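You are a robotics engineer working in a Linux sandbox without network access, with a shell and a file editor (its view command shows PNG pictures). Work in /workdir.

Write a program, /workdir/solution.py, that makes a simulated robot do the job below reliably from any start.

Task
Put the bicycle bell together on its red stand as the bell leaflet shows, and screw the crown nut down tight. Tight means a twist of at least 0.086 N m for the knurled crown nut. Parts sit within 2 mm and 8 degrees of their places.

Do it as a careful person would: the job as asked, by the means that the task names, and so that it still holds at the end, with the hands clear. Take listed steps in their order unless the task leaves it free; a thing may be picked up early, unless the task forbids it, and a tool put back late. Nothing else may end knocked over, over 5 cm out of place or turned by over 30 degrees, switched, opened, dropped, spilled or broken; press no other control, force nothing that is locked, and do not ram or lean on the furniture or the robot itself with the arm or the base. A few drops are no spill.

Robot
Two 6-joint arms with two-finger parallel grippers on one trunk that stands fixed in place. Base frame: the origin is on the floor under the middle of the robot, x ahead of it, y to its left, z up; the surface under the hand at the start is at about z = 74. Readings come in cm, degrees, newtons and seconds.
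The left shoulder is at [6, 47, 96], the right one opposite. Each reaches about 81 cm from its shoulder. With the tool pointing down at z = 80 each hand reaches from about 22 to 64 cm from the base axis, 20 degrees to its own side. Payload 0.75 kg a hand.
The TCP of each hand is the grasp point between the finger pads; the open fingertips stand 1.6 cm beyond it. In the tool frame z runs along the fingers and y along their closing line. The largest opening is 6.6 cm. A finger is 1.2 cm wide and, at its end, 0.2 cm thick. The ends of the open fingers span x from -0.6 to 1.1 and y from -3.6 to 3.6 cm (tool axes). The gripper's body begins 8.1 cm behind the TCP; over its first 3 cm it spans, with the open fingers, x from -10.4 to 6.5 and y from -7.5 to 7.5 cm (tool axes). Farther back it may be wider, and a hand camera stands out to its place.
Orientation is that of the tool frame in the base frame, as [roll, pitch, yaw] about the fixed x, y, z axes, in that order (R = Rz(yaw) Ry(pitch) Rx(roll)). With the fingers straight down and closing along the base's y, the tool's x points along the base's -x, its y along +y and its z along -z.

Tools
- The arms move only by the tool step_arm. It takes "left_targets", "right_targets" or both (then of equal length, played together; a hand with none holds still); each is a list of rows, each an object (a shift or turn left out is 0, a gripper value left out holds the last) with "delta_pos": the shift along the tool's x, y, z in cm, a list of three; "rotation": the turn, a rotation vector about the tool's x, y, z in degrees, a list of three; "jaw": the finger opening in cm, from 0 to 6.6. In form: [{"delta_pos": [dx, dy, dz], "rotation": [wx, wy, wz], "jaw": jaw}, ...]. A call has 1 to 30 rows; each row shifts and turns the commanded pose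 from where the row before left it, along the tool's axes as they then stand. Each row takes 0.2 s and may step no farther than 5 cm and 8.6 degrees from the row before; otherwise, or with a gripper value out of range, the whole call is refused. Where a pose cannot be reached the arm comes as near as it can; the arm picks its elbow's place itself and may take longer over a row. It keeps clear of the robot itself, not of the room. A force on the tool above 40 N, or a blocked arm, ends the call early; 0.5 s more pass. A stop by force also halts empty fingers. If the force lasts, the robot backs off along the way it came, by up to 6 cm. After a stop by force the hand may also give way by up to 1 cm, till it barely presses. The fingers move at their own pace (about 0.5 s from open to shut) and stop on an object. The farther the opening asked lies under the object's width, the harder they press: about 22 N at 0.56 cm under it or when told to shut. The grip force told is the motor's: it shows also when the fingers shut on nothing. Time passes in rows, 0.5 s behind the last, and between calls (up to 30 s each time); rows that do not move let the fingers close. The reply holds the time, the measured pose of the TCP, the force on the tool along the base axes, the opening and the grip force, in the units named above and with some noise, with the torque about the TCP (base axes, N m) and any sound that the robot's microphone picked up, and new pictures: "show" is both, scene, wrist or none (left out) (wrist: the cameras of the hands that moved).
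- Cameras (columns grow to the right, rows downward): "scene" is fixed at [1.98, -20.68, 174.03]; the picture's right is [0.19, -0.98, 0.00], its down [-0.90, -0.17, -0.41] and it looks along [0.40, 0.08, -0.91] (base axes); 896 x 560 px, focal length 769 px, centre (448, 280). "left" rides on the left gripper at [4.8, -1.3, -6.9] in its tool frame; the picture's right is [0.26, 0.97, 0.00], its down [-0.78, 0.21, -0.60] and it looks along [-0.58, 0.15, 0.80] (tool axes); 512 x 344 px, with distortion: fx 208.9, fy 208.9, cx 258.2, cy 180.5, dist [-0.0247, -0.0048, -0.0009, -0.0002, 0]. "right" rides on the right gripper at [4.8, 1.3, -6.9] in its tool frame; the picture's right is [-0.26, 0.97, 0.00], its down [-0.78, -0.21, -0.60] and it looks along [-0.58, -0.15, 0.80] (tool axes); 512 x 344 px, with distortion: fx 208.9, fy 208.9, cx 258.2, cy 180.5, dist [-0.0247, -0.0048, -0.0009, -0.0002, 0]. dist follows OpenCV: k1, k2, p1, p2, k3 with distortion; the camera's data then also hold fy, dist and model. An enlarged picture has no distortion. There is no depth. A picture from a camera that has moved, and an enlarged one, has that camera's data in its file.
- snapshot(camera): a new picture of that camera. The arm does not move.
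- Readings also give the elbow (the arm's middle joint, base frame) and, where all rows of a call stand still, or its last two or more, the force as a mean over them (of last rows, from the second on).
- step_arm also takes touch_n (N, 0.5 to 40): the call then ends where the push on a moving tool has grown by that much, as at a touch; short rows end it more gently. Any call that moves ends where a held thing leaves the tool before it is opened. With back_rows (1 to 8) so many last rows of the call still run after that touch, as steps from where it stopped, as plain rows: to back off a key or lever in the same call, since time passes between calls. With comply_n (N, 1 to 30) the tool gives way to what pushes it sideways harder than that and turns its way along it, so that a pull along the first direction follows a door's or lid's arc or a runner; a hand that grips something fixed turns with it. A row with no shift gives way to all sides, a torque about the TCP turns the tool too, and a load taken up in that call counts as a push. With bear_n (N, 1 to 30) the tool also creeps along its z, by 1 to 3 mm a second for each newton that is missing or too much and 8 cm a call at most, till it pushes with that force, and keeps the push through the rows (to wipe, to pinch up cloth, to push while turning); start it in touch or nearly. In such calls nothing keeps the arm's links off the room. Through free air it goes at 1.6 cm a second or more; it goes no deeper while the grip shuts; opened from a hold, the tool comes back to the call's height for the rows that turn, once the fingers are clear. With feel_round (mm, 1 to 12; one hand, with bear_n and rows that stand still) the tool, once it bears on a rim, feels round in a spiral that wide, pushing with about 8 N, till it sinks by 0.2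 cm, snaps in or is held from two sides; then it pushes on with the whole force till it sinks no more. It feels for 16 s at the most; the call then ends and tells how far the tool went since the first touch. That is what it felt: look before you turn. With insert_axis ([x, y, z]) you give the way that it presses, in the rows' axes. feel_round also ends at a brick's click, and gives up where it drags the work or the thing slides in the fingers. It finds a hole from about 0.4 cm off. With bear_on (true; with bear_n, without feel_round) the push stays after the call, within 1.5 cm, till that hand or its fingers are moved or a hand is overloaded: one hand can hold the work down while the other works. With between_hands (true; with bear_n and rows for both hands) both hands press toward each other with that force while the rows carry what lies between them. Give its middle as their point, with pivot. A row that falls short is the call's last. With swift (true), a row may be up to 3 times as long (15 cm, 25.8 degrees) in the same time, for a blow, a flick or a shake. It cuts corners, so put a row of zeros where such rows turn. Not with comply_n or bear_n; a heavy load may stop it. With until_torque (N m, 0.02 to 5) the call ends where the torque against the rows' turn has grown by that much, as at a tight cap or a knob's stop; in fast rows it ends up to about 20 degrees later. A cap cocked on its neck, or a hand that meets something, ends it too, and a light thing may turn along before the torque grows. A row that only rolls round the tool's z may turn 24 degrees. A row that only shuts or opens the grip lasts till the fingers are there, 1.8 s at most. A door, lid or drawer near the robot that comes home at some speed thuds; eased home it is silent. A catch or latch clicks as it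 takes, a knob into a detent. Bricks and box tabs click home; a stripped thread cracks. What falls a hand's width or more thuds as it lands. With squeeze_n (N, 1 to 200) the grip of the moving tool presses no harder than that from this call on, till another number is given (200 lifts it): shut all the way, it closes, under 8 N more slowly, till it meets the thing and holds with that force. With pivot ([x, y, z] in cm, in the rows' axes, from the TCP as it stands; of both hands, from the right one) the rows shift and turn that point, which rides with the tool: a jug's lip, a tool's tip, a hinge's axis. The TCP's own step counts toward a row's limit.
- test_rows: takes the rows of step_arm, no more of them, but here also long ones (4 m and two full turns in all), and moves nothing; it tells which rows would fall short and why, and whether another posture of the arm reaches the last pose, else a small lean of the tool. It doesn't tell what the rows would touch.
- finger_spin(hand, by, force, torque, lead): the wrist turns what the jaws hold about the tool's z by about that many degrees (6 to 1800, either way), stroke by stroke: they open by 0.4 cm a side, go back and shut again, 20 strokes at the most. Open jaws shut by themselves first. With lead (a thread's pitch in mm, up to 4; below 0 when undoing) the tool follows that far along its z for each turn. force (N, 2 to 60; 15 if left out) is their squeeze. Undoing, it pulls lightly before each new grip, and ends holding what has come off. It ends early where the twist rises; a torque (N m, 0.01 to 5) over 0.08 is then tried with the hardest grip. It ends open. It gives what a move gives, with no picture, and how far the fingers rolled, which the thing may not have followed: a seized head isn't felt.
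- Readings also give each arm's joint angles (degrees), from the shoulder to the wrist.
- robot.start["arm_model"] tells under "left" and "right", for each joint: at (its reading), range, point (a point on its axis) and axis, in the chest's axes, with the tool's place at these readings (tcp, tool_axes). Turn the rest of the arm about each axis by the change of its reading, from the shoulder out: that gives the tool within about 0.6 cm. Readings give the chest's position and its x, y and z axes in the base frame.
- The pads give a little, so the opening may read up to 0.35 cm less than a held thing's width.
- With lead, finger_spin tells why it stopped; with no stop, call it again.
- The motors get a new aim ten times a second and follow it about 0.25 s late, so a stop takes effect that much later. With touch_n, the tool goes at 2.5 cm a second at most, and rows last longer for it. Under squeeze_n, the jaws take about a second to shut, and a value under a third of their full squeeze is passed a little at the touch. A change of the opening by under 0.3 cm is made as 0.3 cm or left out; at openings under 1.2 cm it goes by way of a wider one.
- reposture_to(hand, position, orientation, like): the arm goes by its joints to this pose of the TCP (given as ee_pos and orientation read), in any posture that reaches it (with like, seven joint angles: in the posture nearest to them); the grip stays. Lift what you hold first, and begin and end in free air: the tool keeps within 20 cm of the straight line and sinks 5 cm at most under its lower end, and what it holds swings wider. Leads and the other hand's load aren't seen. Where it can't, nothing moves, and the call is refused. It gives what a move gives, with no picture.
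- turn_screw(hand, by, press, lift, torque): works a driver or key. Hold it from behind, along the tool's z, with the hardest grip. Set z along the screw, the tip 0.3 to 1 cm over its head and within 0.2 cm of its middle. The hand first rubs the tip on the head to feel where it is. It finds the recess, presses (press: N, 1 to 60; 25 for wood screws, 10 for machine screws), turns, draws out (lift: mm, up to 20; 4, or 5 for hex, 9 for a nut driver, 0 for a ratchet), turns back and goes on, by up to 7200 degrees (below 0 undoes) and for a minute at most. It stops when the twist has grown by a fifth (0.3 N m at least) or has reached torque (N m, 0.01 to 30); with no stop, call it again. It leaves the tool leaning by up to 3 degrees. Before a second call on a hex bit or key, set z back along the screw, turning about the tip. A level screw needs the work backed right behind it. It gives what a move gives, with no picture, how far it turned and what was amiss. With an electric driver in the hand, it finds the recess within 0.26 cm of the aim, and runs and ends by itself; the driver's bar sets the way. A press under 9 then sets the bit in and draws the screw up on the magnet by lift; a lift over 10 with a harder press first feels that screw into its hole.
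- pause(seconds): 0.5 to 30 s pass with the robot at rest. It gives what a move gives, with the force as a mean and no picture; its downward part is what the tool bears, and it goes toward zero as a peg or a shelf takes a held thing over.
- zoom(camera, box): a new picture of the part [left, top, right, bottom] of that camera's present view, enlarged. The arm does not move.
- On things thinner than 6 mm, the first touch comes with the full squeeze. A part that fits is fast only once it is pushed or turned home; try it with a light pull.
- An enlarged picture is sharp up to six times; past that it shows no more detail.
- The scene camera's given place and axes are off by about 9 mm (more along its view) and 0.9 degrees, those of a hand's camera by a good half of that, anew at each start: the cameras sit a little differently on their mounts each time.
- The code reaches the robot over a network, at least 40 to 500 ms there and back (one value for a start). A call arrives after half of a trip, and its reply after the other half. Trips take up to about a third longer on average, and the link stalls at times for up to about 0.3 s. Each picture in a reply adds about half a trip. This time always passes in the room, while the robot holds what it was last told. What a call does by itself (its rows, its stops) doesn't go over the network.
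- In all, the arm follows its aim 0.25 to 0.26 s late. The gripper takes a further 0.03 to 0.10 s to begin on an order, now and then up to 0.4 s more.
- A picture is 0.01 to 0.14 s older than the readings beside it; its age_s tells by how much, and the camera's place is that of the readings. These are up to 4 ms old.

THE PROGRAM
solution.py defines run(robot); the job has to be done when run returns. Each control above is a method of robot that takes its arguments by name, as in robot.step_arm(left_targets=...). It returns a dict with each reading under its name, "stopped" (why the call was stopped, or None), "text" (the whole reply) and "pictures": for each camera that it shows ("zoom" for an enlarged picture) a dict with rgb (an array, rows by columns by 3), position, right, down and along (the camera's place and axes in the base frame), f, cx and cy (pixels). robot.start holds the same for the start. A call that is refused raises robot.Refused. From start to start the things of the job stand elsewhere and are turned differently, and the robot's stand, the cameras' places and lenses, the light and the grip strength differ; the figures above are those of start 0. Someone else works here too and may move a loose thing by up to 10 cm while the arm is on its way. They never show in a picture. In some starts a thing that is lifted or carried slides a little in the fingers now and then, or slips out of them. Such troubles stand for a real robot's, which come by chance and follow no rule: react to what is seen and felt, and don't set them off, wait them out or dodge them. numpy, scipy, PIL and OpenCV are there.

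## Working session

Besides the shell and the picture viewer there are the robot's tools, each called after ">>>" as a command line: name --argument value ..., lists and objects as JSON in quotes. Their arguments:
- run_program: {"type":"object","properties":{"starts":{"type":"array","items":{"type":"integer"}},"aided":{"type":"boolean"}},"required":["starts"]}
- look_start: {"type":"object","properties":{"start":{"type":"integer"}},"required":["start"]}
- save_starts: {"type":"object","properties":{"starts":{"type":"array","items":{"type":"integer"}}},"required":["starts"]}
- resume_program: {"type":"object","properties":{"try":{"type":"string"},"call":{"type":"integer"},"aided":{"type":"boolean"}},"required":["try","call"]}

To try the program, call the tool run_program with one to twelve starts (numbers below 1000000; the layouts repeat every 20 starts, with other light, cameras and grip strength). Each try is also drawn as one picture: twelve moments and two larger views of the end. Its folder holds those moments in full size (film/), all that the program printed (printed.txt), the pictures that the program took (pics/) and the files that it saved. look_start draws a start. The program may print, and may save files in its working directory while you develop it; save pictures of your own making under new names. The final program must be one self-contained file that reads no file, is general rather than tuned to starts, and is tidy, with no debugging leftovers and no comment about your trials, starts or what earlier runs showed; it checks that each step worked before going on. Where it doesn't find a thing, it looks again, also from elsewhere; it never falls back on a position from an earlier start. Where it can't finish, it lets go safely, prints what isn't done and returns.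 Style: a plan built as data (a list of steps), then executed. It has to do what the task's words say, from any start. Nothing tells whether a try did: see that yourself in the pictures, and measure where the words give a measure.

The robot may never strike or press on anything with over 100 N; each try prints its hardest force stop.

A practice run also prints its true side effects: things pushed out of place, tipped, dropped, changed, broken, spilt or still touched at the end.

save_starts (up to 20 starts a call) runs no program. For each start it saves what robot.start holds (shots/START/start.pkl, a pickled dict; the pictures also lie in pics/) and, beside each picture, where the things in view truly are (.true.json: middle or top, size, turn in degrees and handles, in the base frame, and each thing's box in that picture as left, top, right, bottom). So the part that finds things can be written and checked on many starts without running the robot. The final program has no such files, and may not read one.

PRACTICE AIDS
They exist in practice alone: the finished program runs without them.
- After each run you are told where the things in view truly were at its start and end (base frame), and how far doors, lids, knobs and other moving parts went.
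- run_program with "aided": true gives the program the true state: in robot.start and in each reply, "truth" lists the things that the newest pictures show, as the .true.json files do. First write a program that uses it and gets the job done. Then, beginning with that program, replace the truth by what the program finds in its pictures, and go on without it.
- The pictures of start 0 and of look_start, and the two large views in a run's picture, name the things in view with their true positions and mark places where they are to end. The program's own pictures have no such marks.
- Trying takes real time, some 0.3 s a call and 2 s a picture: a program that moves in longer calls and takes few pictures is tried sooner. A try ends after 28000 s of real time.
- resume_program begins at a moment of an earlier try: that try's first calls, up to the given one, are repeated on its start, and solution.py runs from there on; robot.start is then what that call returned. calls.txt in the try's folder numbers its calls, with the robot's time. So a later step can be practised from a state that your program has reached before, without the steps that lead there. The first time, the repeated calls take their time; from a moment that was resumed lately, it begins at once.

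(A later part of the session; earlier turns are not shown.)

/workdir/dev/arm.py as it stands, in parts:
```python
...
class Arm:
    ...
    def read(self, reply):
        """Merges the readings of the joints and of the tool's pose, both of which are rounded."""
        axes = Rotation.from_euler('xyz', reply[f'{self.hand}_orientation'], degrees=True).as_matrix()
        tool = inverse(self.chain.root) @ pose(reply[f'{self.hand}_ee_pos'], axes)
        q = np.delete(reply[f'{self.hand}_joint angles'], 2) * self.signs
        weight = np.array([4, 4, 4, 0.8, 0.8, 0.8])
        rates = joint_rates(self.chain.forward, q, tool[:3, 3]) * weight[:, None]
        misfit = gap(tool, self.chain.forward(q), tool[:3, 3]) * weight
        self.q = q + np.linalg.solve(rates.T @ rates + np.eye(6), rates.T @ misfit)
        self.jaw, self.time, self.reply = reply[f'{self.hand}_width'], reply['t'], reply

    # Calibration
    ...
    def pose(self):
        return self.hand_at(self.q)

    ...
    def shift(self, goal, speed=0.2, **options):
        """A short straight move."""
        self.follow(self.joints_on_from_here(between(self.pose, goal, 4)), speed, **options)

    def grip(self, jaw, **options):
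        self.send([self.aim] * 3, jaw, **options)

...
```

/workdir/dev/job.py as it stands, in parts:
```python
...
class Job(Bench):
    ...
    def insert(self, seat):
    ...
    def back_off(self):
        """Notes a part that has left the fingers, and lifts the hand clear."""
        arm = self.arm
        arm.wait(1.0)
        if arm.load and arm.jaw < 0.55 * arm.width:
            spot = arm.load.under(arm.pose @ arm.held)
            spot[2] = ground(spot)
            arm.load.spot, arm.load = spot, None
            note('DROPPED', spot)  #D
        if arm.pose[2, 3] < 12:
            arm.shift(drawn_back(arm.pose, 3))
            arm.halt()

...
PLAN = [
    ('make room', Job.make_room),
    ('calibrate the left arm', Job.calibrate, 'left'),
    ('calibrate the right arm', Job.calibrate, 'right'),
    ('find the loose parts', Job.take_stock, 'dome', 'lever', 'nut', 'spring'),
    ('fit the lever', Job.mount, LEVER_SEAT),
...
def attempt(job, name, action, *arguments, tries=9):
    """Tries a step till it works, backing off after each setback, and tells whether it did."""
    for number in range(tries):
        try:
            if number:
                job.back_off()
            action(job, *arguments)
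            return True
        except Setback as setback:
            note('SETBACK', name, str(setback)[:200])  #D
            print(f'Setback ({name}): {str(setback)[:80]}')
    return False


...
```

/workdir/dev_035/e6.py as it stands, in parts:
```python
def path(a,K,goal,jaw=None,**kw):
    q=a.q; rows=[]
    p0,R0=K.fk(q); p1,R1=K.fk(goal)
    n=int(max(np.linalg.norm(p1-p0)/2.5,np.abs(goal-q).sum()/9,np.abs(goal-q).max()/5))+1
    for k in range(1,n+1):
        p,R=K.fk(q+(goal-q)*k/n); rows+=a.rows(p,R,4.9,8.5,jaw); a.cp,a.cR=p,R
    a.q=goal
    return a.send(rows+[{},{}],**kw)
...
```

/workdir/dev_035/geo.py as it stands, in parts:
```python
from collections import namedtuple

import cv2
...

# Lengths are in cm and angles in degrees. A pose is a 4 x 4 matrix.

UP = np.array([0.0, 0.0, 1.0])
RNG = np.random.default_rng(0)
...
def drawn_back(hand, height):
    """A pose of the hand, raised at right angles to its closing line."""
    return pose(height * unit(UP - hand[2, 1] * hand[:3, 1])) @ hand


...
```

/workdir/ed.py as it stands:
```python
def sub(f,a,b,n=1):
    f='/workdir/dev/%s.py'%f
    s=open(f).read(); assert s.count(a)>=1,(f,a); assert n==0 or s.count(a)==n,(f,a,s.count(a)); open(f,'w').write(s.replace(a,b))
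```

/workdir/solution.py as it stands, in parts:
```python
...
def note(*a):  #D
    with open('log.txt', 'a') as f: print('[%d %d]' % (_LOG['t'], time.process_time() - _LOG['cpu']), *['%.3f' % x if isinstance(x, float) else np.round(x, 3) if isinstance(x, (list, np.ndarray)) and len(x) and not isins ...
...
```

View /workdir/pics/a.png

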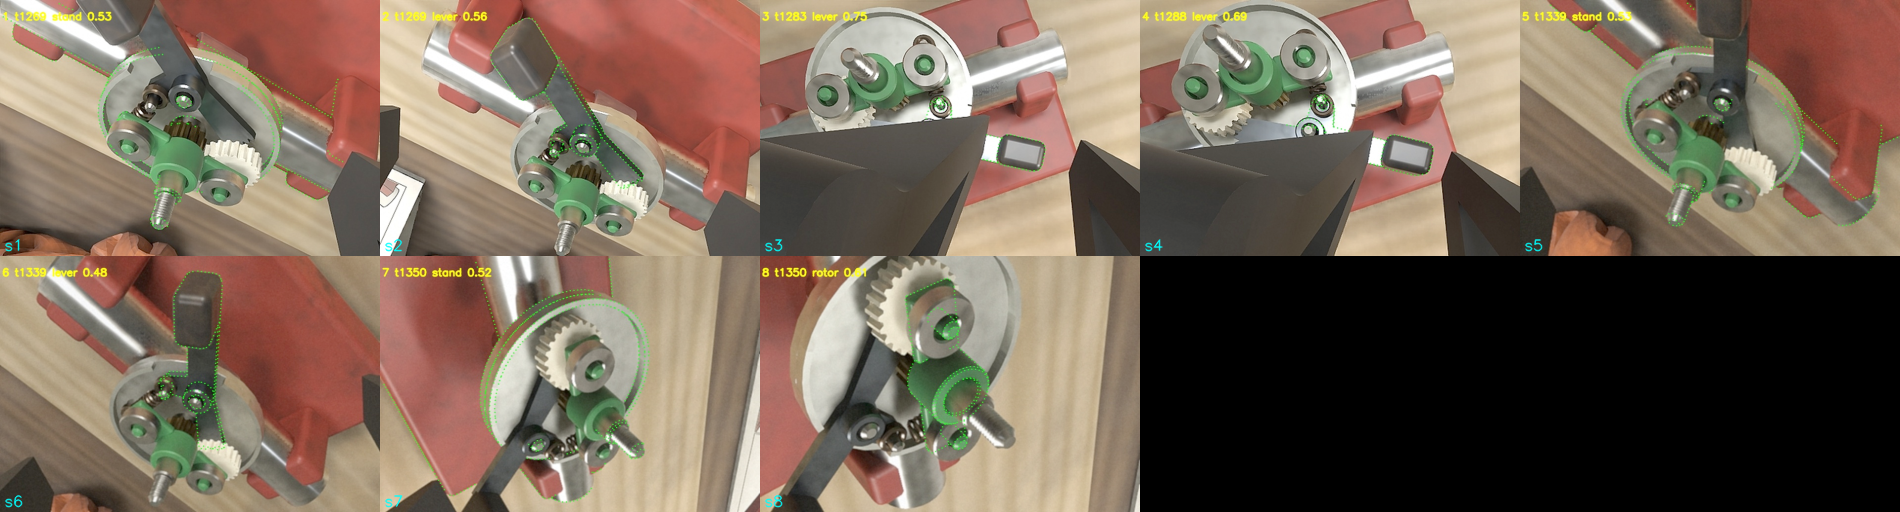

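```bash
cd /workdir && export OMP_NUM_THREADS=1 OPENBLAS_NUM_THREADS=1; cat > /tmp/e3.py <<'E'
import sys; sys.path.insert(0,'/workdir')
from ed import sub
sub('job','''        """Notes a part that has left the fingers, and lifts the hand clear."""''','''        """Notes a part that has left the fingers, lets go of anything not meant to be held, and lifts the hand clear."""''')
sub('job','''        if arm.pose[2, 3] < 12:
            arm.shift(drawn_back(arm.pose, 3))
''','''        if arm.squeeze > 2 and not arm.load:
            arm.grip(arm.jaw + 0.8)
        if arm.pose[2, 3] < 12:
            arm.shift(drawn_back(arm.pose, 3))
''')
sub('arm',"""        self.jaw, self.time, self.reply = reply[f'{self.hand}_width'], reply['t'], reply
""","""        self.jaw, self.squeeze, self.reply = reply[f'{self.hand}_width'], reply[f'{self.hand}_grip_force'], reply
        self.time = reply['t']  #D
""")
sub('job','''        except Setback as setback:
            note('SETBACK', name, str(setback)[:200])  #D
            print(f'Setback ({name}): {str(setback)[:80]}')
''','''        except Exception as trouble:
            note('SETBACK', name, str(trouble)[:200])  #D
            if not isinstance(trouble, Setback): import traceback; note(traceback.format_exc())  #D
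            print(f'Setback ({name}): {str(trouble)[:80]}')
''')
sub('job','''    """Tries a step till it works, backing off after each setback, and tells whether it did."""''','''    """Tries a step till it works, backing off after trouble of any kind, and tells whether it did."""''')
sub('geo','from collections import namedtuple\n','''"""Puts the bicycle bell together on its red stand and screws the crown nut down tight.

Each hand's camera finds the stand and is calibrated against it. Models of the parts are then fitted to enlarged
pictures: to find a part, to measure how it lies in the fingers, and to check that it sits in its place.
PLAN, near the end, lists the steps in the order of the leaflet.

Lengths are in cm and angles in degrees. A pose is a 4 x 4 matrix, and a step is a shift followed by a rotation vector.
"""
from collections import namedtuple
''')
sub('geo','# Lengths are in cm and angles in degrees. A pose is a 4 x 4 matrix.\n\n','')
E
python3 /tmp/e3.py; cat > final.sh <<'E'
#!/bin/bash
cd /workdir/dev; cat geo.py vis.py arm.py kit.py find.py room.py cal.py bench.py job.py | sed -E 's/; spy\(.*\)  #D$/  #D/' | grep -v '#D$' > ../solution.py; python3 -m py_compile ../solution.py
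E
chmod +x final.sh; ./final.sh; wc -l solution.py; python3 -m pyflakes solution.py 2>&1 | head; awk 'length>120{print FILENAME":"FNR": "$0}' <(cat solution.py) | cut -d: -f2- | wc -l; for f in geo vis arm kit find room cal bench job; do awk -v f=$f 'length>120 && !/#D$/{print f":"FNR": "$0}' dev/$f.py; done
```

```text
1898 solution.py
python3.13: No module named pyflakes
51
geo:185:     return lathe([(0, bottom), (radius, bottom), (radius, top - chamfer), (radius - chamfer, top), (0, top)], centre, 20)
geo:199:     return (np.stack([np.cos(angle), np.sin(angle)], axis=-1) * np.array([root, tip, tip, root])[:, None]).reshape(-1, 2)
vis:47:         pixels, depth = self.project(t[np.sum(np.cross(t[:, 1] - t[:, 0], t[:, 2] - t[:, 0]) * (self.eye - t[:, 0]), 1) > 0])
vis:138:         table = np.max([padded[:, k:k + clear.shape[1]] * np.exp(-0.5 * (s / width) ** 2) for k, s in enumerate(span)], 0)
arm:35:     distance = np.maximum.reduce([z, 0.93 * (back - x), x - front, narrow / 2 + inner - y, 0.9 * (y - wide / 2 - outer)])
arm:70:         self.upper, self.fore, self.last = np.linalg.norm([elbow - shoulder, wrist - elbow, model['tcp'] - wrist], axis=1)
arm:98:             return 0.384 * self.upper * np.cos(np.radians(q[..., 1] + self.bend)) + apply(self.forward(q), (-0.5, 0, -13.5))[..., 2]
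arm:171:         excess = np.maximum([(62 - elbow) / 14, (45 - elbow) / 4, np.abs(roll) / 60, (36 - pitch) / 14, (pitch - 105) / 10,
arm:205:             return np.concatenate([errors / self.DOUBT] + [weight @ gap(seen, camera, pivot) for (_, seen, weight), camera
arm:252:             self.read(self.robot.reposture_to(hand=self.hand, position=tool[:3, 3].tolist(), orientation=angles.tolist(),
arm:268:         path = np.concatenate([np.linspace(a, b, int(np.abs(b - a).max() / 2) + 2) for a, b in zip(corners, corners[1:])])
arm:272:                                                               np.linalg.norm(turn_vector(steps[:, :3, :3]), axis=1) / 6.0,
kit:20: SURROUNDINGS = join([box(0, 0.5, -50, -5, 0, 33).at(pose((16.2, 0, TABLE)) @ about(1, 36)), box(16, 30, -5, 45, 4.5, 5)])
kit:21: HOMES = {'gear': spun(8.2, (-8.55, 11.5, 0.6)), 'pinion': spun(12.9, (-8.55, 19, 0.8)), 'rotor': spun(90, (-0.53, 12.5, 0.8)),
kit:30: LEVER = join([prism([(2.5, -0.43), (2.5, 0.43), (0.56, 0.43), (0.47, 1.05), (0.14, 1.35), (-0.2, 1.09), (-0.28, 0.46), (-0.49, 0.15),
kit:31:                      *teeth(191.9 + 4.83 * np.arange(-2, 3), 4.83, 2.24, 2.37, 0.8, 0.25), (-0.27, -0.43)], 0, 0.24, (0, 0)),
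kit:32:               tube(0.26, 0.435, 0.24, 0.67), pin(0.15, 0.24, 0.85, 0.07, EAR_PIN), soft_box(2.3, 3.79, -0.47, 0.51, 0, 1.5, 0.23)])
kit:40: NUT = cog(20, 0.25, 0.739, 0.803, 0.73, 0.42, 0.905) + lathe(circle(6, 0, 90) * (0.725, 0.33) + (0, 0.905), count=20, crease=0)
kit:41: DOME = lathe([(0.27, 2.1), (2.0, 1.5), (2.77, 0.5), (2.77, 0), (2.89, 0), *(circle(12, 0, 88.1) ** (0.7, 1) * (2.89, 1.75) + (0, 0.45)),
kit:52:     """Poses of the hand that pinch a part at a point, as (pose, width, cost). With no yaw it closes along the part's y."""
kit:55:     costs = cost + (wrap(np.array(rolls), 90)[:, None, None] / 8) ** 2 + np.array([0.25, 0, 0.25]) + np.zeros(hands.shape[:4])
kit:103:     eyes = [(hand @ pose(0.1 * UP), width, cost) for hand, width, cost in pinches((0, 0, 0.145), 2.7, (90, 270), cost=-1)
find:25:         lying = (pose(np.outer(-heights.min(1), UP)) @ lying)[np.ptp(heights, axis=1) < min(3.6, 1.5 * part.radius + 0.8)]
find:36:             order = np.argsort(np.round(np.angle(outward / np.sqrt(weight @ outward ** 2 + 1e-9) * (1 - 1j)) * 4), kind='stable')
find:57:     flat = cv2.remap(cv2.GaussianBlur(np.sqrt(view.rgb.astype(np.float32) + 8), (0, 0), 0.7 * max(shrink, 1)), pixels, None,
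find:59:     bare = cv2.erode(cv2.remap(np.uint8(~view.mask(cover.over(spot[2] + 0.25))), pixels, None, cv2.INTER_NEAREST), np.ones((7, 7), np.uint8))
find:63:         clear = np.maximum(np.linalg.norm(gy * c - gx * s, axis=2) - 1.1 * np.linalg.norm(gx * c + gy * s, axis=2), 0) ** 2
find:76:     windows = sliding_window_view(edge_maps(view, spot, margin + steps, pixel, cover), (2 * steps + 1,) * 2, axis=(1, 2))
room:19:     return np.select([(np.hypot(x, y) < 2.6) & (z > 5), (x < 4.3) & (y < 6.3) & (z > 1)], [PLATE, 1.98], floor(points, -0.2))
room:50:         points = points[np.linalg.norm(points - hands[:, :3, 3].mean(0), axis=1) < 22 + np.ptp(hands[:, :3, 3], axis=0).max()]
room:51:         return np.minimum(headroom(hands, wide), gripper_distance(apply(inverse(hands), points), narrow, wide).min(1, initial=9))
room:69:             path = np.r_[ends[0], np.linspace(ends[0][-1], ends[1][-1], count), ends[1][::-1], arm.joints_for(goal)[None]]
cal:6: STAND_VIEWS = ((25, 0, 70, 0), (22, 0, 50, -50), (21, 25, 75, -110), (20, 0, 75, -160), (20, -25, 60, -60), (19, 0, 35, 20),
cal:54:         goal = room.vantage(arm, BELL - 2 * UP, distance, lambda _, q: np.linalg.norm((q[:, 3:] - wish) * (1, 1, 0.5), axis=1), 3)
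cal:68:         room.go(arm, room.vantage(arm, np.array([-3.0, y * arm.side, 0]), 17, lambda sight, q: np.abs(q[:, 5]) / 200 - sight[:, 2]))
bench:54:         """Brings a camera to look at a point, at about this angle from the vertical and unlike another line of sight."""
bench:84:         return (unit(sight)[2] > 0.8 and 20 < np.linalg.norm(sight) < 36 and view.inside(view.project(points)[0], 25).all()
bench:133:             upright = [spun(heading(guess), apply(guess, part.middle)) @ pose(-part.middle) for guess in guesses if slant(guess) < 25]
bench:152:         for spots in (np.r_[near, ON_STAND] if np.linalg.norm(part.spot[:2]) < 10 else near, np.r_[everywhere, ON_STAND]):
bench:206:             match = refit(view, STAND, pose(), arm.doubt(arm.q, BELL) + 2 * WOBBLE, sigmas(0.4, 0.4, 0, 0, 0, 2), cover, BELL)
job:27:         self.carrier, self.pin_end, self.heights, self.leans = carrier, pin_end, np.geomspace(0.08, drop, 5), np.array(leans)
job:87:         costs = (part.costs + 0.6 * arm.strain(hands) + ((180 - slant(hands)) / 50) ** 2 + (arm.obliquity(hands) / 50) ** 2
job:93:         """The cheapest way to take a part to one of the targets. To watch is to want the camera high over the target."""
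job:125:         return self.best_way(part, targets.reshape(-1, 4, 4), np.tile((seat.leans / 9) ** 2, part.turns), seat.heights, True)
job:131:         """The way to the seat, or to the board where that is cheaper even with the cost of a detour; and which it is."""
job:152:         seen = self.look_at(part, part.pose, sigmas(0.12, 0.12, height, tilt, tilt, 3), sigmas(0.3, 0.3, height, tilt, tilt, 6))
job:225:         return arm.settle(self.drift @ goal @ inverse(arm.held), across, along, apply(arm.held, arm.load.mouth), **options)
job:289:         """Checks a part on its pin, and turns it there for as long as it points the wrong way by more than is allowed."""
job:315:         """Notes a part that has left the fingers, lets go of anything not meant to be held, and lifts the hand clear."""
job:475:     ('fit the first ring', Job.mount, Seat('first ring', (0, 1.5, 7.36), [7.96], carrier=ROTOR_SEAT, pin_end=(1.5, 0, 0.7))),
job:477:     ('fit the second ring', Job.mount, Seat('second ring', (0, -1.5, 7.36), [7.96], carrier=ROTOR_SEAT, pin_end=(-1.5, 0, 0.7))),
```

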